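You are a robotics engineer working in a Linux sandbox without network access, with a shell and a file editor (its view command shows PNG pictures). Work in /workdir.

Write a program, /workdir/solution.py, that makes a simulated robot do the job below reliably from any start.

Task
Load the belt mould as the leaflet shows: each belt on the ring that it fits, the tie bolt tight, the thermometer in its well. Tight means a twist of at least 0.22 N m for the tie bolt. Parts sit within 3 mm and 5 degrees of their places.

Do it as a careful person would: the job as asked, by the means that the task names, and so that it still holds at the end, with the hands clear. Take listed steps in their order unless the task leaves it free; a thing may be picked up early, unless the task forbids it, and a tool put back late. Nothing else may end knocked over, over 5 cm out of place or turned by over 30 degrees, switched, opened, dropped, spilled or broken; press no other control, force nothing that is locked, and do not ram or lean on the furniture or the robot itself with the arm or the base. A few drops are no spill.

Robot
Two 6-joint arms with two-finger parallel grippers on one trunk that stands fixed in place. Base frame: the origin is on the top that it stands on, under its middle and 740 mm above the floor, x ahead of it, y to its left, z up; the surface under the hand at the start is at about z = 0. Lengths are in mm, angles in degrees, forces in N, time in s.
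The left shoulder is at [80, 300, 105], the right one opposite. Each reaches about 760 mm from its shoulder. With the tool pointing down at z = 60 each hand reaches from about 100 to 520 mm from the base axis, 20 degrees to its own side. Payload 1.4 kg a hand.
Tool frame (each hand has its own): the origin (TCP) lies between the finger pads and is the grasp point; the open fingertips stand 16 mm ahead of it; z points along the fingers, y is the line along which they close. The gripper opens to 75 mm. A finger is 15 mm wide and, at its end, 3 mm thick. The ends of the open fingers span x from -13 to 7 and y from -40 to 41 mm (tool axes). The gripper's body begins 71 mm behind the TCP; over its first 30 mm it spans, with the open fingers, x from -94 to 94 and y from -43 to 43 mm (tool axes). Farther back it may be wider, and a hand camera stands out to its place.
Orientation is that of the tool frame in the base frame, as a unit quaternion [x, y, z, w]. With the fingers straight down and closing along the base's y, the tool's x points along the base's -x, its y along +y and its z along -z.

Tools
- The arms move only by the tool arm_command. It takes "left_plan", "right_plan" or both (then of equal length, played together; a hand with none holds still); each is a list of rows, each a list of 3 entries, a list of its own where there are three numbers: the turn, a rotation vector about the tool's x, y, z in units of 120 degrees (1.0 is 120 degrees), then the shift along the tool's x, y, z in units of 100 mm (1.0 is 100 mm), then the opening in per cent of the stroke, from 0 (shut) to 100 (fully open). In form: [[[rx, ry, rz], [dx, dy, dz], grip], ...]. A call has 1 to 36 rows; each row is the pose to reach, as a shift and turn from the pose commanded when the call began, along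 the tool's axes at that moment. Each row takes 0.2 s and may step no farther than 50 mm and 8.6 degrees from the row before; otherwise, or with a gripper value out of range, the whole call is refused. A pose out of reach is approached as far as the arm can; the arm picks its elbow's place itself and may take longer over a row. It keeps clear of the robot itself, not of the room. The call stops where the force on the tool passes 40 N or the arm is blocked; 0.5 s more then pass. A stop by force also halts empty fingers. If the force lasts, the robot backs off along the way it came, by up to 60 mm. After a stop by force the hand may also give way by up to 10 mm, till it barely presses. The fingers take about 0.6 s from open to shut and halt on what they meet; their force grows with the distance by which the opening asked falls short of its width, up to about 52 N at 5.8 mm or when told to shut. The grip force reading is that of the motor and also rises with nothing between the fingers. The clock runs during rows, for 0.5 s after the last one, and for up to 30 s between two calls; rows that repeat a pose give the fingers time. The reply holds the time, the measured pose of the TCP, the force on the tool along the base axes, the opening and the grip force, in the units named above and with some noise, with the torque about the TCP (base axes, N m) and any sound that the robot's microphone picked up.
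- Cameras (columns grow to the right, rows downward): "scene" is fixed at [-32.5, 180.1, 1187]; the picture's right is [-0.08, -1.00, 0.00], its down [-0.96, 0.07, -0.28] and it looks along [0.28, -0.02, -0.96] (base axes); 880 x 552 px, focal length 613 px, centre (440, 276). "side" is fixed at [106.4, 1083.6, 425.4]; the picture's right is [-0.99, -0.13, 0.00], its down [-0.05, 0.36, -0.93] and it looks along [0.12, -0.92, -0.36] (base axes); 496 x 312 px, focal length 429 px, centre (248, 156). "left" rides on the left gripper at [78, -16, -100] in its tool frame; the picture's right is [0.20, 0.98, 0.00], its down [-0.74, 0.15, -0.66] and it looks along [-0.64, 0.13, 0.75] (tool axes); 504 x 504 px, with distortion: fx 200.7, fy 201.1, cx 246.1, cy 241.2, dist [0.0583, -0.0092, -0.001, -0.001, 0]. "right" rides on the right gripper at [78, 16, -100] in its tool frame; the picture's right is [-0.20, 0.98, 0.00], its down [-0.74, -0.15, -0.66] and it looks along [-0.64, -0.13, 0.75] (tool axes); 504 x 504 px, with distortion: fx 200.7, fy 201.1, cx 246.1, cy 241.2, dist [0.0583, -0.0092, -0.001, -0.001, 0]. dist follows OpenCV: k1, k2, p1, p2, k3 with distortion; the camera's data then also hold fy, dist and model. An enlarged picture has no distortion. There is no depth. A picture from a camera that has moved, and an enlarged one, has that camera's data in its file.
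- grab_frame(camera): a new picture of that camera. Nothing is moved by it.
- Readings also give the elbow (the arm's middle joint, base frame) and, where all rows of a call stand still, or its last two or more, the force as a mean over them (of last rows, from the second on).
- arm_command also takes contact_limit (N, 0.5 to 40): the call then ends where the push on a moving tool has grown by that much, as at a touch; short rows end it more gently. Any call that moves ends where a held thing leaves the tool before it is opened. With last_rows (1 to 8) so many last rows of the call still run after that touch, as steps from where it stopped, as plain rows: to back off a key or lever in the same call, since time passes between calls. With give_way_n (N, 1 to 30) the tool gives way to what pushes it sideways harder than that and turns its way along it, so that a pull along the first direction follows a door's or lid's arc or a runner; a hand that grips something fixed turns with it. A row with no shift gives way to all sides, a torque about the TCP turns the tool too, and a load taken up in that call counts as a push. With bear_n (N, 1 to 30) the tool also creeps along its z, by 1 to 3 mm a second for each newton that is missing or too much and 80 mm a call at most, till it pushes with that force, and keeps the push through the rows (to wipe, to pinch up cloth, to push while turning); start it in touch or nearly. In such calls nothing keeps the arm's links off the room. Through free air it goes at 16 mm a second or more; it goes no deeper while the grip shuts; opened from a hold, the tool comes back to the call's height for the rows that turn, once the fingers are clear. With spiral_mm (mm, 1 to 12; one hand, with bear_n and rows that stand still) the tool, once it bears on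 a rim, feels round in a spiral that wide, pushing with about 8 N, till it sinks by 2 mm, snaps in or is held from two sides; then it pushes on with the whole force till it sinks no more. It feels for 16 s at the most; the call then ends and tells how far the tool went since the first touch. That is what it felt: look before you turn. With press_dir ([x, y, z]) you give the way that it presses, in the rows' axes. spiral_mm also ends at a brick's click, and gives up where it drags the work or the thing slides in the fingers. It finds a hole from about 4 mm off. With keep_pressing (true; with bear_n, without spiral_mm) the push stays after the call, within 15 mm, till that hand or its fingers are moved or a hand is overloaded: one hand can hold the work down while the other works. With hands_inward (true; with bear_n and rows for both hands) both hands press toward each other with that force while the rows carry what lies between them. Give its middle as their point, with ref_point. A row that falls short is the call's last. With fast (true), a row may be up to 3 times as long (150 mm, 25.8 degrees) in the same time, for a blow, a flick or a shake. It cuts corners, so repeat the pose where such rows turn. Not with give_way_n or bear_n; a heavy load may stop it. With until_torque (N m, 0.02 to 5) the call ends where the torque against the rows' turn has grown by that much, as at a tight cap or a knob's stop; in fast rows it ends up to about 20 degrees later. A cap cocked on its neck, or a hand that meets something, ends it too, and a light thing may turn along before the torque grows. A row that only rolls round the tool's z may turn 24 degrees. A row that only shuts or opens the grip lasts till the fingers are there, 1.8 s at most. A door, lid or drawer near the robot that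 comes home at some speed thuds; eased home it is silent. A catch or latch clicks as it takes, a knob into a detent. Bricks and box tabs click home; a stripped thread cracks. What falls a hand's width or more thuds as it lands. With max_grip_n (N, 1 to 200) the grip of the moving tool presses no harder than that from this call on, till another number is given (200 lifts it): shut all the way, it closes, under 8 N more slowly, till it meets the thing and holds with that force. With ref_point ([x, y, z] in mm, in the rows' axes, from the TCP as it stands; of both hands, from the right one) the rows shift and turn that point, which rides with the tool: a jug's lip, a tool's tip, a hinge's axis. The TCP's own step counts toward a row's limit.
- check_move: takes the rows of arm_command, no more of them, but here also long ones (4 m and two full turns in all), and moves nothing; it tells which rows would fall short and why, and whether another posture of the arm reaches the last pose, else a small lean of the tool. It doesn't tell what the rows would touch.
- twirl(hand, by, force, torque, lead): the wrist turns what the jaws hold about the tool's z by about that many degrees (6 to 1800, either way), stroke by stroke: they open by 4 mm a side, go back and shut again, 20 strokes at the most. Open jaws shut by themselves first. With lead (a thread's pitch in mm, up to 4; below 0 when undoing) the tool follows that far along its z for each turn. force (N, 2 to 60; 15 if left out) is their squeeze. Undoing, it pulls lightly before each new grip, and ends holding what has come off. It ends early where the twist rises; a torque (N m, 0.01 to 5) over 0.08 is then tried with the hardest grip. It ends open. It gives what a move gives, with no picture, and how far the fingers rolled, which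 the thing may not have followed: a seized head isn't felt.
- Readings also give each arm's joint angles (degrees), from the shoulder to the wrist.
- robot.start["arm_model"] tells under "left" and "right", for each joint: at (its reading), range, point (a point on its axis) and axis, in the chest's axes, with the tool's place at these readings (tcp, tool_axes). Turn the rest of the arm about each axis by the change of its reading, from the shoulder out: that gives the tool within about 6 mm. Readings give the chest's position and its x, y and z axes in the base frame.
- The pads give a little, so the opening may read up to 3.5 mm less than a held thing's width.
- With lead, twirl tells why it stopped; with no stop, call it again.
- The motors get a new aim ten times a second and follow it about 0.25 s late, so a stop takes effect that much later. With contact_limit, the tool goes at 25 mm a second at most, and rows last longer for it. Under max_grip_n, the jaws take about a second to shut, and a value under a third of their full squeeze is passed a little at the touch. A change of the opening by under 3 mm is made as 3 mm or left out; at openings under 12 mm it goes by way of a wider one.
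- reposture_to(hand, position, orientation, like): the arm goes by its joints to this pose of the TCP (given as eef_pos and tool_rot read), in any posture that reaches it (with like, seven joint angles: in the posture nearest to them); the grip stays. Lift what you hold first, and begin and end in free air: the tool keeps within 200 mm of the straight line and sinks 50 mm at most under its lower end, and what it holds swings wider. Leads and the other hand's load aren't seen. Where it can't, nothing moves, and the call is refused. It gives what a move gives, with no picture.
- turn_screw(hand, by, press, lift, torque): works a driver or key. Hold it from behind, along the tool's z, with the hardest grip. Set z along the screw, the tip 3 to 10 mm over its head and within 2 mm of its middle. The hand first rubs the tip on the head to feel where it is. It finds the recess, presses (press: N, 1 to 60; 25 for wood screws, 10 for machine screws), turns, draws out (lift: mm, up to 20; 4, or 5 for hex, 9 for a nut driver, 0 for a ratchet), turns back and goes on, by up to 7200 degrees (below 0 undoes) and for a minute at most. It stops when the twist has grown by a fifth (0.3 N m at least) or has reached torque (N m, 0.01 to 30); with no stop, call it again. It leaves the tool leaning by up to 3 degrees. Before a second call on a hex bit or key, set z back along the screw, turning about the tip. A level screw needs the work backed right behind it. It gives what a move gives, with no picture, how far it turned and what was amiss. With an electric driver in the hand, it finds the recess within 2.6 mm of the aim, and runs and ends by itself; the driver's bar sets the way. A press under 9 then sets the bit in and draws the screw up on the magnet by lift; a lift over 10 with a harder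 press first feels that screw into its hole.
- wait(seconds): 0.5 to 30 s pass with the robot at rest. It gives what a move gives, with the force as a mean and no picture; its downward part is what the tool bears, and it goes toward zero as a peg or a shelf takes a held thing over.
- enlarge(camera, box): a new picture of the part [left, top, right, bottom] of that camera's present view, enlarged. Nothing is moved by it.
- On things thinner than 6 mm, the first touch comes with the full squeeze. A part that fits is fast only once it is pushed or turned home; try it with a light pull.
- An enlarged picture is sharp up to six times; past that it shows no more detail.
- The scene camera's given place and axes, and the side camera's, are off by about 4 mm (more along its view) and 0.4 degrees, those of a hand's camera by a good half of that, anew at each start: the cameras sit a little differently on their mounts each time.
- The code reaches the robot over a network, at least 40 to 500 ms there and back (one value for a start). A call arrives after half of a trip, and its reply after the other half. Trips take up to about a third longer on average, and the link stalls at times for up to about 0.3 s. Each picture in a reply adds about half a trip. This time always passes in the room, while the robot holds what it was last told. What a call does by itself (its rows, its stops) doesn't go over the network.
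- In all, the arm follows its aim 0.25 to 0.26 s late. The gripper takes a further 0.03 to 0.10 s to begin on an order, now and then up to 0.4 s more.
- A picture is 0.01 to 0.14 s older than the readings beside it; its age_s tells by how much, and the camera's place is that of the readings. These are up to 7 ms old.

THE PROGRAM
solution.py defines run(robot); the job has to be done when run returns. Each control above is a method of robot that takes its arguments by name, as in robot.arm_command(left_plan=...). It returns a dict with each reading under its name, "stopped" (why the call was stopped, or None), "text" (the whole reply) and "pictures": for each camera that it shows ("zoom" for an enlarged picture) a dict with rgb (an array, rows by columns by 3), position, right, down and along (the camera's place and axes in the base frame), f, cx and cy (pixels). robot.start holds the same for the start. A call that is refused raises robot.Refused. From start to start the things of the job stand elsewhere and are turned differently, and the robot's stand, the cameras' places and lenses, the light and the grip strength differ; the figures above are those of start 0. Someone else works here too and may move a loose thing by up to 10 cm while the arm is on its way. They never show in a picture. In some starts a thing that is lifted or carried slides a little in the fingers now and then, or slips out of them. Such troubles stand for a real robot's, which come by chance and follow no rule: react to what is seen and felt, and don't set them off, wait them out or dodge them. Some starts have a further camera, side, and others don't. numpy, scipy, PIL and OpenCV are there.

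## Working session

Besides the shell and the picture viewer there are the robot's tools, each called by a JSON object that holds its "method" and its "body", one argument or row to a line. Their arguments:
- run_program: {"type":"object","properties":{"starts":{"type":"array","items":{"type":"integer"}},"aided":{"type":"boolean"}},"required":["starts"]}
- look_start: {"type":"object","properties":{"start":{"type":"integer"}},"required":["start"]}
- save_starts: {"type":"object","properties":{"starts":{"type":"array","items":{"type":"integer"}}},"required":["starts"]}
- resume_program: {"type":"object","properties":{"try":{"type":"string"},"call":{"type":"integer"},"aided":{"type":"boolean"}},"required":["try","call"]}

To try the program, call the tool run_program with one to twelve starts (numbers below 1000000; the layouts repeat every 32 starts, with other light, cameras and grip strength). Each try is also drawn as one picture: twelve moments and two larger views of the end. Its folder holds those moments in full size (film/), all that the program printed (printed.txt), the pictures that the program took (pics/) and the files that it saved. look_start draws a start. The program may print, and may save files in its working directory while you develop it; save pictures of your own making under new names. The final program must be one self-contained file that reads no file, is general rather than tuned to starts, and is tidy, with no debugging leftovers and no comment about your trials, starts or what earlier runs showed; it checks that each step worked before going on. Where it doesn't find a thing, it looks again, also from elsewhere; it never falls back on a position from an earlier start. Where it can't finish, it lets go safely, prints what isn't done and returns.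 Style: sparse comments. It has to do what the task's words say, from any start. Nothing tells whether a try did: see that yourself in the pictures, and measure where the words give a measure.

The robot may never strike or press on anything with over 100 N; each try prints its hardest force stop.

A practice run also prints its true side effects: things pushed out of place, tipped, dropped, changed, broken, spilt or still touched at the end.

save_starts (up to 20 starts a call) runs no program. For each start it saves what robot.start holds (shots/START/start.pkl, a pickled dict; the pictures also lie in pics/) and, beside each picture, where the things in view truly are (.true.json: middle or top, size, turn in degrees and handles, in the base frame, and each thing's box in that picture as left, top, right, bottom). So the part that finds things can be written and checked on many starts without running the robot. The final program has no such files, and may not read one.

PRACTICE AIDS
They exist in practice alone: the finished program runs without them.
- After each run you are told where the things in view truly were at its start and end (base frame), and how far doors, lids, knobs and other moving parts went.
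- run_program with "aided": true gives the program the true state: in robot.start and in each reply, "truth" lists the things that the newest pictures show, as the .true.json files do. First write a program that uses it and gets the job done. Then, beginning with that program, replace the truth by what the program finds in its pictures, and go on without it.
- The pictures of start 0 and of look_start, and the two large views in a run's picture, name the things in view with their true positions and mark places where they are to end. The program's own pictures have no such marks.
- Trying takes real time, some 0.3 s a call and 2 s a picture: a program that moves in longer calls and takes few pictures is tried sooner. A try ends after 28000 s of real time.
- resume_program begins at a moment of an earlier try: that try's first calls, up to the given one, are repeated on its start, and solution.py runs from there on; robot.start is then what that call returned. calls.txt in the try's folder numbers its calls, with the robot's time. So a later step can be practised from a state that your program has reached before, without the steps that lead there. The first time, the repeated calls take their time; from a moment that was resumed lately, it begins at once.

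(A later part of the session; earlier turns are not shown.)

{"method": "run_program", "body": {
  "starts": [279,280,281,283,284,285,286,287,288,289,290,291]
}}

```text
start 279: the program ran to its end; ended at 1492 s after 536 calls; force stops 0; side effects: none; picture: runs/055_start279/film.png
truly, at the start (base frame, mm): largest mould ring middle [350.0, 143.0, 13.0], turned -89.0 degrees; uncured belt middle [127.0, -55.0, 6.0], turned -49.0 degrees; large mould ring middle [286.0, 255.0, 13.0], turned 176.0 degrees; uncured belt middle [374.0, -181.0, 6.0], turned -23.0 degrees; medium mould ring middle [299.0, 373.0, 13.0], turned 25.0 degrees; uncured belt middle [456.0, -217.0, 6.0], turned 173.0 degrees; small mould ring middle [556.0, 270.0, 13.0], turned 156.0 degrees; uncured belt middle [261.0, -148.0, 6.0], turned 0.0 degrees; smallest mould ring middle [182.0, 33.0, 13.0], turned -94.0 degrees; uncured belt middle [531.0, -284.0, 6.0], turned 92.0 degrees; mould cover middle [411.0, 402.0, 10.0], turned 101.0 degrees; thrust collar middle [466.0, -3.0, 8.0], turned 174.0 degrees; dial thermometer middle [413.0, -222.0, 12.0], turned -81.0 degrees; tie bolt middle [370.0, -436.0, 12.0], turned -49.0 degrees; bolt holder middle [365.0, -312.0, 45.0], turned -95.0 degrees; mould base middle [305.0, 0.0, 24.0], turned -90.0 degrees
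truly, at the end (base frame, mm): largest mould ring middle [305.0, 0.0, 31.0], turned -109.0 degrees; uncured belt middle [305.0, 0.0, 32.0], turned -18.0 degrees; large mould ring middle [305.0, 0.0, 52.0], turned 135.0 degrees; uncured belt middle [305.0, 0.0, 53.0], turned 4.0 degrees; medium mould ring middle [305.0, 1.0, 73.0], turned -43.0 degrees; uncured belt middle [304.0, 1.0, 74.0], turned -146.0 degrees; small mould ring middle [305.0, 1.0, 94.0], turned 107.0 degrees; uncured belt middle [304.0, 0.0, 95.0], turned 6.0 degrees; smallest mould ring middle [305.0, 0.0, 115.0], turned -114.0 degrees; uncured belt middle [305.0, 0.0, 116.0], turned 140.0 degrees; mould cover middle [305.0, 0.0, 132.0], turned 51.0 degrees; thrust collar middle [305.0, 0.0, 145.0], turned -174.0 degrees; dial thermometer middle [304.0, -68.0, 52.0], turned -178.0 degrees; tie bolt middle [305.0, 0.0, 94.0], turned -156.0 degrees
thermometer was not where it had been seen
left arm: stopped in row 5 (left hand): the held thing left the tool; the commanded pose is now the measured one
ring 42 has slipped out of the hand
cover was not where it had been seen
The mould is loaded.

start 280: the program ran to its end; ended at 1388 s after 472 calls; force stops 0; side effects: none; picture: runs/055_start280/film.png
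truly, at the start (base frame, mm): largest mould ring middle [271.0, 239.0, 13.0], turned -87.0 degrees; uncured belt middle [172.0, 31.0, 6.0], turned -104.0 degrees; large mould ring middle [410.0, 327.0, 13.0], turned 167.0 degrees; uncured belt middle [469.0, -61.0, 6.0], turned -23.0 degrees; medium mould ring middle [305.0, 326.0, 13.0], turned 123.0 degrees; uncured belt middle [550.0, -271.0, 6.0], turned -52.0 degrees; small mould ring middle [182.0, 188.0, 13.0], turned -77.0 degrees; uncured belt middle [292.0, -182.0, 6.0], turned 46.0 degrees; smallest mould ring middle [483.0, 70.0, 13.0], turned -55.0 degrees; uncured belt middle [196.0, -150.0, 6.0], turned -156.0 degrees; mould cover middle [459.0, 427.0, 10.0], turned 71.0 degrees; thrust collar middle [168.0, 314.0, 8.0], turned 102.0 degrees; dial thermometer middle [235.0, -165.0, 34.0], turned 101.0 degrees; tie bolt middle [199.0, -41.0, 12.0], turned 21.0 degrees; bolt holder middle [455.0, -230.0, 45.0], turned -90.0 degrees; mould base middle [305.0, 100.0, 24.0], turned -90.0 degrees
truly, at the end (base frame, mm): largest mould ring middle [305.0, 100.0, 31.0], turned -107.0 degrees; uncured belt middle [304.0, 100.0, 32.0], turned -74.0 degrees; large mould ring middle [305.0, 99.0, 52.0], turned 128.0 degrees; uncured belt middle [305.0, 99.0, 53.0], turned 5.0 degrees; medium mould ring middle [305.0, 99.0, 73.0], turned 74.0 degrees; uncured belt middle [306.0, 99.0, 74.0], turned 1.0 degrees; small mould ring middle [306.0, 99.0, 94.0], turned -99.0 degrees; uncured belt middle [306.0, 99.0, 95.0], turned 72.0 degrees; smallest mould ring middle [306.0, 100.0, 115.0], turned -66.0 degrees; uncured belt middle [306.0, 100.0, 116.0], turned -117.0 degrees; mould cover middle [305.0,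 100.0, 132.0], turned 12.0 degrees; thrust collar middle [305.0, 99.0, 145.0], turned -109.0 degrees; dial thermometer middle [305.0, 33.0, 52.0], turned 108.0 degrees; tie bolt middle [305.0, 100.0, 94.0], turned -17.0 degrees
The mould is loaded.

start 281: the program ran to its end; ended at 1807 s after 620 calls; force stops 0; side effects: none; picture: runs/055_start281/film.png
truly, at the start (base frame, mm): largest mould ring middle [348.0, 377.0, 13.0], turned -59.0 degrees; uncured belt middle [252.0, 161.0, 6.0], turned -156.0 degrees; large mould ring middle [615.0, 499.0, 13.0], turned 122.0 degrees; uncured belt middle [379.0, -279.0, 6.0], turned 120.0 degrees; medium mould ring middle [508.0, 323.0, 13.0], turned -64.0 degrees; uncured belt middle [473.0, -210.0, 6.0], turned 79.0 degrees; small mould ring middle [518.0, 149.0, 13.0], turned -176.0 degrees; uncured belt middle [121.0, -1.0, 6.0], turned -30.0 degrees; smallest mould ring middle [823.0, 298.0, 13.0], turned 26.0 degrees; uncured belt middle [188.0, -31.0, 6.0], turned -143.0 degrees; mould cover middle [698.0, 274.0, 10.0], turned 136.0 degrees; thrust collar middle [609.0, 170.0, 8.0], turned -61.0 degrees; dial thermometer middle [288.0, -18.0, 34.0], turned 114.0 degrees; tie bolt middle [371.0, -238.0, 12.0], turned 97.0 degrees; mould base middle [428.0, 209.0, 24.0], turned -135.0 degrees; bolt holder middle [301.0, -131.0, 45.0], turned -135.0 degrees
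truly, at the end (base frame, mm): largest mould ring middle [427.0, 209.0, 31.0], turned -90.0 degrees; uncured belt middle [428.0, 209.0, 32.0], turned -136.0 degrees; large mould ring middle [427.0, 209.0, 52.0], turned 81.0 degrees; uncured belt middle [427.0, 209.0, 53.0], turned 168.0 degrees; medium mould ring middle [427.0, 208.0, 73.0], turned -85.0 degrees; uncured belt middle [427.0, 209.0, 74.0], turned 116.0 degrees; small mould ring middle [427.0, 209.0, 94.0], turned -175.0 degrees; uncured belt middle [427.0, 208.0, 95.0], turned 42.0 degrees; smallest mould ring middle [428.0, 208.0, 115.0], turned 2.0 degrees; uncured belt middle [428.0, 208.0, 116.0], turned -104.0 degrees; mould cover middle [428.0, 208.0, 132.0], turned 117.0 degrees; thrust collar middle [428.0, 208.0, 145.0], turned -71.0 degrees; dial thermometer middle [380.0, 160.0, 52.0], turned 166.0 degrees; tie bolt middle [428.0, 209.0, 94.0], turned 152.0 degrees
left arm: held back
left arm: held back
ring 36 was not where it had been seen
left arm: held back
The mould is loaded.

start 283: the program ran to its end; ended at 1292 s after 453 calls; force stops 0; side effects: none; picture: runs/055_start283/film.png
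truly, at the start (base frame, mm): largest mould ring middle [532.0, 259.0, 13.0], turned -26.0 degrees; uncured belt middle [245.0, 186.0, 6.0], turned 115.0 degrees; large mould ring middle [266.0, 359.0, 13.0], turned -171.0 degrees; uncured belt middle [130.0, -29.0, 6.0], turned 159.0 degrees; medium mould ring middle [504.0, 531.0, 13.0], turned 162.0 degrees; uncured belt middle [204.0, -153.0, 6.0], turned -111.0 degrees; small mould ring middle [604.0, 379.0, 13.0], turned -162.0 degrees; uncured belt middle [337.0, 265.0, 6.0], turned -38.0 degrees; smallest mould ring middle [442.0, 330.0, 13.0], turned 108.0 degrees; uncured belt middle [85.0, 143.0, 6.0], turned 32.0 degrees; mould cover middle [535.0, 106.0, 10.0], turned 169.0 degrees; thrust collar middle [412.0, 485.0, 8.0], turned -8.0 degrees; dial thermometer middle [231.0, -211.0, 19.0], turned -150.0 degrees; tie bolt middle [358.0, -47.0, 15.0], turned 21.0 degrees; mould base middle [392.0, 173.0, 24.0], turned -135.0 degrees; roll of belting middle [205.0, -460.0, 20.0], turned 45.0 degrees
truly, at the end (base frame, mm): largest mould ring middle [392.0, 173.0, 31.0], turned -44.0 degrees; uncured belt middle [392.0, 173.0, 32.0], turned 134.0 degrees; large mould ring middle [392.0, 173.0, 52.0], turned 152.0 degrees; uncured belt middle [392.0, 173.0, 53.0], turned -151.0 degrees; medium mould ring middle [392.0, 172.0, 73.0], turned 109.0 degrees; uncured belt middle [392.0, 172.0, 74.0], turned -61.0 degrees; small mould ring middle [392.0, 173.0, 94.0], turned 168.0 degrees; uncured belt middle [392.0, 173.0, 95.0], turned -59.0 degrees; smallest mould ring middle [392.0, 173.0, 115.0], turned 88.0 degrees; uncured belt middle [392.0, 172.0, 116.0], turned 73.0 degrees; mould cover middle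 [392.0, 173.0, 132.0], turned 159.0 degrees; thrust collar middle [392.0, 173.0, 145.0], turned -58.0 degrees; dial thermometer middle [344.0, 125.0, 52.0], turned 12.0 degrees; tie bolt middle [393.0, 173.0, 94.0], turned -158.0 degrees
The mould is loaded.

start 284: the program ran to its end; ended at 1432 s after 470 calls; force stops 0; side effects: none; picture: runs/055_start284/film.png
truly, at the start (base frame, mm): largest mould ring middle [467.0, 273.0, 13.0], turned -133.0 degrees; uncured belt middle [465.0, -187.0, 6.0], turned 36.0 degrees; large mould ring middle [241.0, 268.0, 13.0], turned 63.0 degrees; uncured belt middle [456.0, -440.0, 6.0], turned -10.0 degrees; medium mould ring middle [427.0, 401.0, 13.0], turned 75.0 degrees; uncured belt middle [213.0, -471.0, 6.0], turned -110.0 degrees; small mould ring middle [310.0, 362.0, 13.0], turned -73.0 degrees; uncured belt middle [331.0, -172.0, 6.0], turned 1.0 degrees; smallest mould ring middle [197.0, -55.0, 13.0], turned 149.0 degrees; uncured belt middle [415.0, 18.0, 6.0], turned 151.0 degrees; mould cover middle [514.0, 4.0, 10.0], turned 91.0 degrees; thrust collar middle [346.0, 185.0, 8.0], turned 140.0 degrees; dial thermometer middle [571.0, -212.0, 34.0], turned -70.0 degrees; tie bolt middle [462.0, -386.0, 17.0], turned 122.0 degrees; bolt holder middle [455.0, -330.0, 45.0], turned -90.0 degrees; mould base middle [305.0, 0.0, 24.0], turned -90.0 degrees
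truly, at the end (base frame, mm): largest mould ring middle [305.0, 0.0, 31.0], turned 176.0 degrees; uncured belt middle [304.0, 0.0, 32.0], turned 78.0 degrees; large mould ring middle [304.0, 0.0, 52.0], turned 11.0 degrees; uncured belt middle [304.0, 1.0, 53.0], turned 56.0 degrees; medium mould ring middle [304.0, 0.0, 73.0], turned 14.0 degrees; uncured belt middle [304.0, 0.0, 74.0], turned -13.0 degrees; small mould ring middle [304.0, 0.0, 94.0], turned -136.0 degrees; uncured belt middle [305.0, 0.0, 95.0], turned 29.0 degrees; smallest mould ring middle [304.0, 0.0, 115.0], turned 138.0 degrees; uncured belt middle [304.0, 0.0, 116.0], turned 160.0 degrees; mould cover middle [304.0, 0.0, 132.0], turned 111.0 degrees; thrust collar middle [304.0, 0.0, 145.0], turned 110.0 degrees; dial thermometer middle [304.0, -68.0, 52.0], turned -130.0 degrees; tie bolt middle [305.0, 0.0, 94.0], turned -161.0 degrees
The mould is loaded.

start 285: the program ran to its end; ended at 1608 s after 477 calls; force stops 0; side effects: none; picture: runs/055_start285/film.png
truly, at the start (base frame, mm): largest mould ring middle [95.0, 125.0, 13.0], turned 171.0 degrees; uncured belt middle [539.0, -354.0, 6.0], turned -109.0 degrees; large mould ring middle [423.0, 74.0, 13.0], turned 28.0 degrees; uncured belt middle [237.0, -428.0, 6.0], turned 35.0 degrees; medium mould ring middle [462.0, 196.0, 13.0], turned 133.0 degrees; uncured belt middle [439.0, -157.0, 6.0], turned 111.0 degrees; small mould ring middle [233.0, 184.0, 13.0], turned -105.0 degrees; uncured belt middle [174.0, -15.0, 6.0], turned -73.0 degrees; smallest mould ring middle [378.0, 358.0, 13.0], turned -98.0 degrees; uncured belt middle [323.0, -228.0, 6.0], turned 53.0 degrees; mould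 cover middle [441.0, 283.0, 10.0], turned -21.0 degrees; thrust collar middle [303.0, 250.0, 8.0], turned -63.0 degrees; dial thermometer middle [347.0, -192.0, 34.0], turned -162.0 degrees; tie bolt middle [418.0, -56.0, 12.0], turned -26.0 degrees; bolt holder middle [455.0, -330.0, 45.0], turned -90.0 degrees; mould base middle [305.0, 0.0, 24.0], turned -90.0 degrees
truly, at the end (base frame, mm): largest mould ring middle [305.0, -1.0, 31.0], turned 180.0 degrees; uncured belt middle [305.0, -1.0, 32.0], turned -50.0 degrees; large mould ring middle [305.0, -1.0, 52.0], turned 8.0 degrees; uncured belt middle [305.0, -1.0, 53.0], turned 126.0 degrees; medium mould ring middle [305.0, -1.0, 73.0], turned 103.0 degrees; uncured belt middle [305.0, -1.0, 74.0], turned 140.0 degrees; small mould ring middle [305.0, -1.0, 94.0], turned -125.0 degrees; uncured belt middle [305.0, -1.0, 95.0], turned -47.0 degrees; smallest mould ring middle [305.0, -1.0, 115.0], turned -161.0 degrees; uncured belt middle [305.0, 0.0, 116.0], turned 87.0 degrees; mould cover middle [305.0, 0.0, 132.0], turned -71.0 degrees; thrust collar middle [305.0, 0.0, 145.0], turned -104.0 degrees; dial thermometer middle [304.0, -68.0, 52.0], turned 76.0 degrees; tie bolt middle [305.0, 0.0, 94.0], turned 104.0 degrees
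The mould is loaded.

start 286: the program ran to its end; ended at 1295 s after 428 calls; force stops 0; side effects: none; picture: runs/055_start286/film.png
truly, at the start (base frame, mm): largest mould ring middle [405.0, 388.0, 13.0], turned -83.0 degrees; uncured belt middle [404.0, -79.0, 6.0], turned 9.0 degrees; large mould ring middle [225.0, 535.0, 13.0], turned -12.0 degrees; uncured belt middle [448.0, 4.0, 6.0], turned 105.0 degrees; medium mould ring middle [172.0, 286.0, 13.0], turned 88.0 degrees; uncured belt middle [144.0, -38.0, 6.0], turned 93.0 degrees; small mould ring middle [298.0, -44.0, 13.0], turned 28.0 degrees; uncured belt middle [289.0, -143.0, 6.0], turned -97.0 degrees; smallest mould ring middle [350.0, 302.0, 13.0], turned -67.0 degrees; uncured belt middle [302.0, -370.0, 6.0], turned -38.0 degrees; mould cover middle [237.0, 245.0, 10.0], turned -73.0 degrees; thrust collar middle [385.0, 227.0, 8.0], turned 32.0 degrees; dial thermometer middle [323.0, -332.0, 34.0], turned 110.0 degrees; tie bolt middle [467.0, -310.0, 12.0], turned 163.0 degrees; bolt holder middle [416.0, -225.0, 45.0], turned -73.0 degrees; mould base middle [305.0, 100.0, 24.0], turned -90.0 degrees
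truly, at the end (base frame, mm): largest mould ring middle [305.0, 100.0, 31.0], turned -133.0 degrees; uncured belt middle [305.0, 100.0, 32.0], turned 34.0 degrees; large mould ring middle [305.0, 100.0, 52.0], turned -102.0 degrees; uncured belt middle [305.0, 100.0, 53.0], turned 126.0 degrees; medium mould ring middle [304.0, 100.0, 73.0], turned 18.0 degrees; uncured belt middle [304.0, 100.0, 74.0], turned 121.0 degrees; small mould ring middle [305.0, 100.0, 94.0], turned 49.0 degrees; uncured belt middle [304.0, 100.0, 95.0], turned -71.0 degrees; smallest mould ring middle [305.0, 100.0, 115.0], turned -106.0 degrees; uncured belt middle [305.0, 100.0, 116.0], turned 40.0 degrees; mould cover middle [305.0, 99.0, 132.0], turned -113.0 degrees; thrust collar middle [305.0, 99.0, 145.0], turned 1.0 degrees; dial thermometer middle [304.0, 32.0, 52.0], turned 138.0 degrees; tie bolt middle [305.0, 100.0, 94.0], turned -131.0 degrees
The mould is loaded.

start 287: the program ran to its end; ended at 1371 s after 468 calls; force stops 0; side effects: none; picture: runs/055_start287/film.png
truly, at the start (base frame, mm): largest mould ring middle [370.0, 266.0, 13.0], turned 118.0 degrees; uncured belt middle [221.0, -77.0, 6.0], turned 137.0 degrees; large mould ring middle [437.0, 134.0, 13.0], turned -133.0 degrees; uncured belt middle [464.0, -6.0, 6.0], turned -32.0 degrees; medium mould ring middle [267.0, 468.0, 13.0], turned 8.0 degrees; uncured belt middle [345.0, -49.0, 6.0], turned -104.0 degrees; small mould ring middle [255.0, 346.0, 13.0], turned -117.0 degrees; uncured belt middle [466.0, -102.0, 6.0], turned 87.0 degrees; smallest mould ring middle [139.0, 383.0, 13.0], turned -177.0 degrees; uncured belt middle [220.0, -397.0, 6.0],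 turned 51.0 degrees; mould cover middle [448.0, 548.0, 10.0], turned -145.0 degrees; thrust collar middle [193.0, 134.0, 8.0], turned 14.0 degrees; dial thermometer middle [360.0, -132.0, 34.0], turned 79.0 degrees; tie bolt middle [408.0, -312.0, 19.0], turned -95.0 degrees; bolt holder middle [499.0, -222.0, 45.0], turned -102.0 degrees; mould base middle [305.0, 100.0, 24.0], turned -90.0 degrees
truly, at the end (base frame, mm): largest mould ring middle [305.0, 100.0, 31.0], turned 88.0 degrees; uncured belt middle [305.0, 99.0, 32.0], turned 162.0 degrees; large mould ring middle [306.0, 100.0, 52.0], turned -154.0 degrees; uncured belt middle [306.0, 99.0, 53.0], turned -7.0 degrees; medium mould ring middle [306.0, 100.0, 73.0], turned -72.0 degrees; uncured belt middle [306.0, 100.0, 74.0], turned -94.0 degrees; small mould ring middle [306.0, 100.0, 94.0], turned -177.0 degrees; uncured belt middle [306.0, 100.0, 95.0], turned 138.0 degrees; smallest mould ring middle [305.0, 100.0, 115.0], turned 152.0 degrees; uncured belt middle [306.0, 100.0, 116.0], turned 158.0 degrees; mould cover middle [305.0, 100.0, 132.0], turned 144.0 degrees; thrust collar middle [305.0, 100.0, 145.0], turned 3.0 degrees; dial thermometer middle [306.0, 31.0, 52.0], turned -49.0 degrees; tie bolt middle [305.0, 100.0, 94.0], turned 138.0 degrees
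The mould is loaded.

start 288: the program ran to its end; ended at 1359 s after 477 calls; force stops 0; side effects: none; picture: runs/055_start288/film.png
truly, at the start (base frame, mm): largest mould ring middle [167.0, 234.0, 13.0], turned -67.0 degrees; uncured belt middle [151.0, 83.0, 6.0], turned -8.0 degrees; large mould ring middle [423.0, 148.0, 13.0], turned -117.0 degrees; uncured belt middle [555.0, -265.0, 6.0], turned 108.0 degrees; medium mould ring middle [320.0, 329.0, 13.0], turned -162.0 degrees; uncured belt middle [462.0, -383.0, 6.0], turned 103.0 degrees; small mould ring middle [383.0, 523.0, 13.0], turned 25.0 degrees; uncured belt middle [411.0, 18.0, 6.0], turned 110.0 degrees; smallest mould ring middle [172.0, 412.0, 13.0], turned -86.0 degrees; uncured belt middle [321.0, -124.0, 6.0], turned 156.0 degrees; mould cover middle [476.0, 253.0, 10.0], turned 76.0 degrees; thrust collar middle [486.0, -29.0, 8.0], turned 46.0 degrees; dial thermometer middle [606.0, -382.0, 34.0], turned -117.0 degrees; tie bolt middle [301.0, -312.0, 12.0], turned 32.0 degrees; bolt holder middle [455.0, -230.0, 45.0], turned -90.0 degrees; mould base middle [305.0, 100.0, 24.0], turned -90.0 degrees
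truly, at the end (base frame, mm): largest mould ring middle [305.0, 100.0, 31.0], turned -117.0 degrees; uncured belt middle [305.0, 100.0, 32.0], turned 18.0 degrees; large mould ring middle [305.0, 100.0, 52.0], turned -135.0 degrees; uncured belt middle [305.0, 100.0, 53.0], turned 172.0 degrees; medium mould ring middle [305.0, 100.0, 73.0], turned 154.0 degrees; uncured belt middle [305.0, 100.0, 74.0], turned 174.0 degrees; small mould ring middle [305.0, 100.0, 94.0], turned -49.0 degrees; uncured belt middle [306.0, 100.0, 95.0], turned 89.0 degrees; smallest mould ring middle [305.0, 100.0, 115.0], turned 153.0 degrees; uncured belt middle [305.0, 100.0, 116.0], turned 176.0 degrees; mould cover middle [305.0, 100.0, 132.0], turned 46.0 degrees; thrust collar middle [305.0, 100.0, 145.0], turned 66.0 degrees; dial thermometer middle [304.0, 32.0, 52.0], turned 107.0 degrees; tie bolt middle [305.0, 100.0, 94.0], turned -161.0 degrees
the grip on ring 48 failed
The mould is loaded.

start 289: the program ran to its end; ended at 1448 s after 468 calls; force stops 0; side effects: none; picture: runs/055_start289/film.png
truly, at the start (base frame, mm): largest mould ring middle [119.0, -4.0, 13.0], turned 142.0 degrees; uncured belt middle [516.0, -229.0, 6.0], turned -44.0 degrees; large mould ring middle [436.0, -5.0, 13.0], turned -72.0 degrees; uncured belt middle [182.0, -209.0, 6.0], turned -152.0 degrees; medium mould ring middle [201.0, 74.0, 13.0], turned -67.0 degrees; uncured belt middle [627.0, -342.0, 6.0], turned 178.0 degrees; small mould ring middle [283.0, -287.0, 13.0], turned -63.0 degrees; uncured belt middle [593.0, -143.0, 6.0], turned 36.0 degrees; smallest mould ring middle [192.0, -93.0, 13.0], turned -158.0 degrees; uncured belt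 middle [342.0, -393.0, 6.0], turned -3.0 degrees; mould cover middle [242.0, 262.0, 10.0], turned -71.0 degrees; thrust collar middle [319.0, 152.0, 8.0], turned 70.0 degrees; dial thermometer middle [493.0, -182.0, 34.0], turned 106.0 degrees; tie bolt middle [544.0, -386.0, 12.0], turned 122.0 degrees; mould base middle [357.0, -138.0, 24.0], turned -45.0 degrees; medium box of flat belts middle [223.0, 506.0, 50.0], turned -42.0 degrees
truly, at the end (base frame, mm): largest mould ring middle [357.0, -138.0, 31.0], turned 95.0 degrees; uncured belt middle [357.0, -138.0, 32.0], turned -23.0 degrees; large mould ring middle [357.0, -139.0, 52.0], turned -81.0 degrees; uncured belt middle [357.0, -139.0, 53.0], turned -141.0 degrees; medium mould ring middle [358.0, -139.0, 73.0], turned -105.0 degrees; uncured belt middle [357.0, -139.0, 74.0], turned -148.0 degrees; small mould ring middle [357.0, -138.0, 94.0], turned -30.0 degrees; uncured belt middle [358.0, -138.0, 95.0], turned 49.0 degrees; smallest mould ring middle [357.0, -138.0, 115.0], turned 172.0 degrees; uncured belt middle [357.0, -138.0, 116.0], turned 48.0 degrees; mould cover middle [357.0, -138.0, 132.0], turned -111.0 degrees; thrust collar middle [358.0, -137.0, 145.0], turned 40.0 degrees; dial thermometer middle [405.0, -187.0, 52.0], turned -94.0 degrees; tie bolt middle [357.0, -138.0, 94.0], turned 67.0 degrees; medium box of flat belts middle [223.0, 506.0, 50.0], turned -42.0 degrees
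The mould is loaded.

start 290: the program ran to its end; ended at 1473 s after 492 calls; force stops 0; side effects: none; picture: runs/055_start290/film.png
truly, at the start (base frame, mm): largest mould ring middle [439.0, 178.0, 13.0], turned 179.0 degrees; uncured belt middle [107.0, -119.0, 6.0], turned 86.0 degrees; large mould ring middle [436.0, -93.0, 13.0], turned -164.0 degrees; uncured belt middle [242.0, -155.0, 6.0], turned 60.0 degrees; medium mould ring middle [322.0, 315.0, 13.0], turned 119.0 degrees; uncured belt middle [436.0, -175.0, 6.0], turned -86.0 degrees; small mould ring middle [239.0, 383.0, 13.0], turned 59.0 degrees; uncured belt middle [330.0, -262.0, 6.0], turned -97.0 degrees; smallest mould ring middle [111.0, 8.0, 13.0], turned -125.0 degrees; uncured belt middle [218.0, -319.0, 6.0], turned -81.0 degrees; mould cover middle [435.0, 93.0, 10.0], turned -131.0 degrees; thrust collar middle [360.0, 186.0, 8.0], turned 143.0 degrees; dial thermometer middle [255.0, -204.0, 34.0], turned -54.0 degrees; tie bolt middle [548.0, -371.0, 12.0], turned 31.0 degrees; bolt holder middle [455.0, -330.0, 45.0], turned -90.0 degrees; mould base middle [305.0, 0.0, 24.0], turned -90.0 degrees
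truly, at the end (base frame, mm): largest mould ring middle [305.0, 0.0, 31.0], turned 149.0 degrees; uncured belt middle [305.0, 0.0, 32.0], turned 80.0 degrees; large mould ring middle [305.0, -1.0, 52.0], turned -143.0 degrees; uncured belt middle [304.0, -1.0, 53.0], turned 71.0 degrees; medium mould ring middle [304.0, -1.0, 73.0], turned 59.0 degrees; uncured belt middle [305.0, -1.0, 74.0], turned -59.0 degrees; small mould ring middle [304.0, -1.0, 94.0], turned -31.0 degrees; uncured belt middle [305.0, -1.0, 95.0], turned -56.0 degrees; smallest mould ring middle [305.0, -1.0, 115.0], turned -95.0 degrees; uncured belt middle [305.0, -1.0, 116.0], turned 3.0 degrees; mould cover middle [305.0, 0.0, 132.0], turned -152.0 degrees; thrust collar middle [305.0, -1.0, 145.0], turned 133.0 degrees; dial thermometer middle [306.0, -68.0, 52.0], turned 105.0 degrees; tie bolt middle [305.0, 0.0, 94.0], turned 149.0 degrees
The mould is loaded.

start 291: the program ran to its end; ended at 1034 s after 321 calls; force stops 0; side effects: none; picture: runs/055_start291/film.png
truly, at the start (base frame, mm): largest mould ring middle [191.0, 438.0, 13.0], turned -91.0 degrees; uncured belt middle [164.0, -91.0, 6.0], turned 21.0 degrees; large mould ring middle [160.0, 27.0, 13.0], turned -130.0 degrees; uncured belt middle [370.0, -231.0, 6.0], turned 83.0 degrees; medium mould ring middle [264.0, 182.0, 13.0], turned -27.0 degrees; uncured belt middle [314.0, -421.0, 6.0], turned 158.0 degrees; small mould ring middle [353.0, 171.0, 13.0], turned 23.0 degrees; uncured belt middle [460.0, -106.0, 6.0], turned 76.0 degrees; smallest mould ring middle [184.0, 275.0, 13.0], turned -7.0 degrees; uncured belt middle [412.0, 96.0, 6.0], turned -11.0 degrees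; mould cover middle [457.0, 172.0, 10.0], turned 13.0 degrees; thrust collar middle [380.0, 318.0, 8.0], turned 33.0 degrees; dial thermometer middle [291.0, -130.0, 34.0], turned -44.0 degrees; tie bolt middle [201.0, -187.0, 12.0], turned -109.0 degrees; bolt holder middle [455.0, -330.0, 45.0], turned -90.0 degrees; mould base middle [305.0, 0.0, 24.0], turned -90.0 degrees
truly, at the end (base frame, mm): largest mould ring middle [305.0, 0.0, 31.0], turned 168.0 degrees; uncured belt middle [306.0, 1.0, 32.0], turned -4.0 degrees; large mould ring middle [306.0, 0.0, 52.0], turned -150.0 degrees; uncured belt middle [306.0, 0.0, 53.0], turned 118.0 degrees; medium mould ring middle [306.0, 0.0, 73.0], turned -48.0 degrees; uncured belt middle [306.0, 0.0, 74.0], turned -130.0 degrees; small mould ring middle [306.0, 0.0, 94.0], turned -4.0 degrees; uncured belt middle [306.0, 0.0, 95.0], turned 102.0 degrees; smallest mould ring middle [306.0, 0.0, 115.0], turned -85.0 degrees; uncured belt middle [306.0, 0.0, 116.0], turned -34.0 degrees; mould cover middle [306.0, 1.0, 133.0], turned -27.0 degrees; thrust collar middle [306.0, 1.0, 145.0], turned -7.0 degrees; dial thermometer middle [291.0, -130.0, 34.0], turned -44.0 degrees; tie bolt middle [201.0, -187.0, 12.0], turned -109.0 degrees
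collar was not where it had been seen
left arm: ["row 18 (row 18: the arm would meet the robot's body; short by 17.0 mm and 2.0 degrees)"]
left arm: ["row 11 (row 11: the arm would meet the robot's body; short by 11.0 mm and 1.0 degrees)"]
left arm: ["row 10 (row 10: the arm would meet the robot's body; short by 5.0 mm and 2.0 degrees)"]
left arm: ["row 29 (row 29: the arm would meet the robot's body; short by 4.0 mm and 1.0 degrees)"]
left arm: ["row 21 (row 21: the arm would meet the robot's body; short by 7.0 mm and 1.0 degrees)"]
no free way for the left arm
no free way for the left arm
left arm: ["row 5 (row 5: the arm would meet the robot's body; short by 4.0 mm and 0.0 degrees)"]
right arm: ["row 11 (row 11: the arm would meet the robot's body; short by 12.0 mm and 2.0 degrees)"]
right arm: ["row 7 (row 7: the arm would meet the robot's body; short by 16.0 mm and 2.0 degrees)"]
Not done: insert bolt, confirm bolt, tighten bolt, insert thermometer, confirm thermometer
```

```bash
cd /workdir; grep -v ' see ' runs/055_start291/log.txt | sed -n '/insert bolt/,$p' | cut -c1-200 | head -70; grep -v ' see ' runs/055_start281/log.txt | grep -B6 -A3 'held back' | cut -c1-200 | head -70
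```

```text
 971 c299 >> insert bolt
 972 c299 plan bolt 0.1s direct [0. 0.] stations 0
 972 c299 pick bolt left axis [-1.   0.   0.1] at [118.2   0.   -0.4]
 982 c301 # left arm: ["row 18 (row 18: the arm would meet the robot's body; short by 17.0 mm and 2.0 degrees)"]
 982 c301 >> recover left arm: ["row 18 (row 18: the arm would meet the robot's body; short by 17.0 mm and 2.0 degrees)"] 1
 983 c302 checkpoint 302
 983 c302 >> insert bolt
 983 c302 plan bolt 0.1s direct [0. 0.] stations 0
 984 c302 pick bolt left axis [-1.   0.   0.1] at [118.2   0.   -0.4]
 987 c303 # left arm: ["row 11 (row 11: the arm would meet the robot's body; short by 11.0 mm and 1.0 degrees)"]
 987 c303 >> recover left arm: ["row 11 (row 11: the arm would meet the robot's body; short by 11.0 mm and 1.0 degrees)"] 2
 988 c304 checkpoint 304
 989 c304 >> insert bolt
 989 c304 plan bolt 0.1s direct [0. 0.] stations 0
 989 c304 pick bolt left axis [-1.   0.   0.1] at [118.2   0.   -0.4]
 993 c305 # left arm: ["row 10 (row 10: the arm would meet the robot's body; short by 5.0 mm and 2.0 degrees)"]
 993 c305 >> recover left arm: ["row 10 (row 10: the arm would meet the robot's body; short by 5.0 mm and 2.0 degrees)"] 3
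 994 c306 checkpoint 306
 994 c306 >> insert bolt
 995 c306 plan bolt 0.2s direct [0. 0.] stations 0
 995 c306 pick bolt left axis [-1.   0.   0.1] at [118.2   0.   -0.4]
1001 c307 # left arm: ["row 29 (row 29: the arm would meet the robot's body; short by 4.0 mm and 1.0 degrees)"]
1001 c307 >> recover left arm: ["row 29 (row 29: the arm would meet the robot's body; short by 4.0 mm and 1.0 degrees)"] 4
1003 c308 checkpoint 308
1003 c308 >> insert bolt
1003 c308 plan bolt 0.2s direct [0. 0.] stations 0
1004 c308 pick bolt left axis [-1.   0.   0.1] at [118.2   0.   -0.4]
1011 c309 # left arm: ["row 21 (row 21: the arm would meet the robot's body; short by 7.0 mm and 1.0 degrees)"]
1011 c309 >> recover left arm: ["row 21 (row 21: the arm would meet the robot's body; short by 7.0 mm and 1.0 degrees)"] 5
1013 c310 checkpoint 310
1013 c310 >> insert bolt
1013 c310 plan bolt 0.2s direct [0. 0.] stations 0
1014 c310 pick bolt left axis [-1.   0.  -0.1] at [117.8   0.   20.5]
1017 c310 # no free way for the left arm
1017 c310 >> recover no free way for the left arm 6
1022 c311   settle left 8 err [-2.6 -2.2  6.5] 1.6 q [-130.  -10.  105.   56.   13.  -11.] F [0.7, 0.4, -0.6] w 40.3 dr [-0. -0. -0. -0. -0.  0.]
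1022 c311 checkpoint 311
1022 c311 >> insert bolt
1023 c311 plan bolt 0.1s direct [0. 0.] stations 0
1023 c311 pick bolt left axis [-1.   0.  -0.1] at [117.8   0.   20.5]
1030 c311 # no free way for the left arm
1030 c311 >> recover no free way for the left arm 7
1034 c312 # left arm: ["row 5 (row 5: the arm would meet the robot's body; short by 4.0 mm and 0.0 degrees)"]
1034 c312 >> recover left arm: ["row 5 (row 5: the arm would meet the robot's body; short by 4.0 mm and 0.0 degrees)"] 8
1035 c313 checkpoint 313
1035 c313 >> insert bolt
1035 c313 plan bolt 0.2s direct [0. 0.] stations 0
1035 c313 pick bolt right axis [ 0.9  0.  -0.4] at [-109.4    0.    60.6]
1071 c317 # right arm: ["row 11 (row 11: the arm would meet the robot's body; short by 12.0 mm and 2.0 degrees)"]
1071 c317 >> recover right arm: ["row 11 (row 11: the arm would meet the robot's body; short by 12.0 mm and 2.0 degrees)"] 9
1072 c318 checkpoint 318
1072 c318 >> insert bolt
1073 c318 plan bolt 0.2s direct [0. 0.] stations 0
1073 c318 pick bolt right axis [ 0.9  0.  -0.4] at [-109.4    0.    60.6]
1076 c319 # right arm: ["row 7 (row 7: the arm would meet the robot's body; short by 16.0 mm and 2.0 degrees)"]
1076 c319 >> clear_hands
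1088 c321 # Not done: insert bolt, confirm bolt, tighten bolt, insert thermometer, confirm thermometer
 194 c53   settle left 5 err [ 0.   0.5 -0.4] 0.3 q [-46.  -9. 148.  -2.  -2.  -0.] F [1.2, -0.7, -1.7] w 37.6 dr [ 0.   0.1  0.1  0.5 -0.   0.1]
 196 c54   grip (np.float64(50.0),) {} 49.6 0.1
 198 c55   settle left 5 err [ 1.2 -0.9  1.2] 0.6 q [-46. -15. 141.  10.  -2.  -0.] F [-0.7, 0.6, -2.2] w 49.6 dr [0.  0.1 0.  0.2 0.  0.1]
 200 c56   way up cover [0.79, 0.64] [0. 0. 1.] -> [0. 0. 1.]
 200 c56 >> drag left ring 36 [-70.    1.3  -0. ]
 202 c57   grip (0,) {'max_grip_n': 12} 0.0 14.2
 207 c58 # left arm: held back
 207 c58 >> recover left arm: held back 1
 208 c59 # left arm: held back
 208 c59 >> recover left arm: held back 2
 218 c62   settle left 1 err [-0.3 -1.  -1.4] 1.3 q [-30. -26. 111.  72.   1.  -1.] F [-0.1, -0.8, 0.0] w 20.0 dr [ 0.  -0.  -0.  -0.1  0.  -0. ]
 225 c65   settle left 1 err [ 1.6 -0.4  0.3] 0.5 q [-70.  -7. 105.  69. -10.  35.] F [-0.3, 1.3, -1.8] w 20.0 dr [ 0.   0.   0.  -0.1  0.1  0. ]
 233 c68   settle left 1 err [ 0.2 -0.2 -0. ] 0.4 q [ 11.   0.  96.  76.   8. -34.] F [-1.0, -0.6, -1.7] w 20.0 dr [ 0.   0.1 -0.   0.1 -0.1  0. ]
--
 679 c232 plan ring 54 0.0s direct [0.  0.5] stations 0
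 679 c232 pick ring 54 left axis [-0.6  0.  -0.8] at [11.8  0.  23.8]
 683 c234   settle left 1 err [ 0.  -0.2 -0.9] 0.3 q [19. 48. 54. 40.  3. -3.] F [-1.5, -0.7, -0.5] w 57.4 dr [-0.   0.1 -0.   0.2  0.  -0.1]
 687 c236   settle left 2 err [ 0.8 -0.5  0.4] 0.2 q [19. 48. 60. 33.  3. -3.] F [-0.8, -0.1, -0.4] w 57.4 dr [-0.   0.1 -0.   0.1  0.  -0.1]
 690 c238   settle left 4 err [ 0.6  0.2 -0. ] 0.2 q [19. 49. 63. 29.  3. -3.] F [0.4, 0.5, 0.2] w 57.4 dr [-0.   0.1 -0.   0.1  0.  -0.1]
 691 c239   grip (0,) {'max_grip_n': 30} 45.0 27.4
 693 c240 # left arm: held back
 693 c240 >> recover left arm: held back 1
 693 c241   grip (0,) {} 45.0 28.0
 694 c242 checkpoint 242
 694 c242 >> stack ring 54
```

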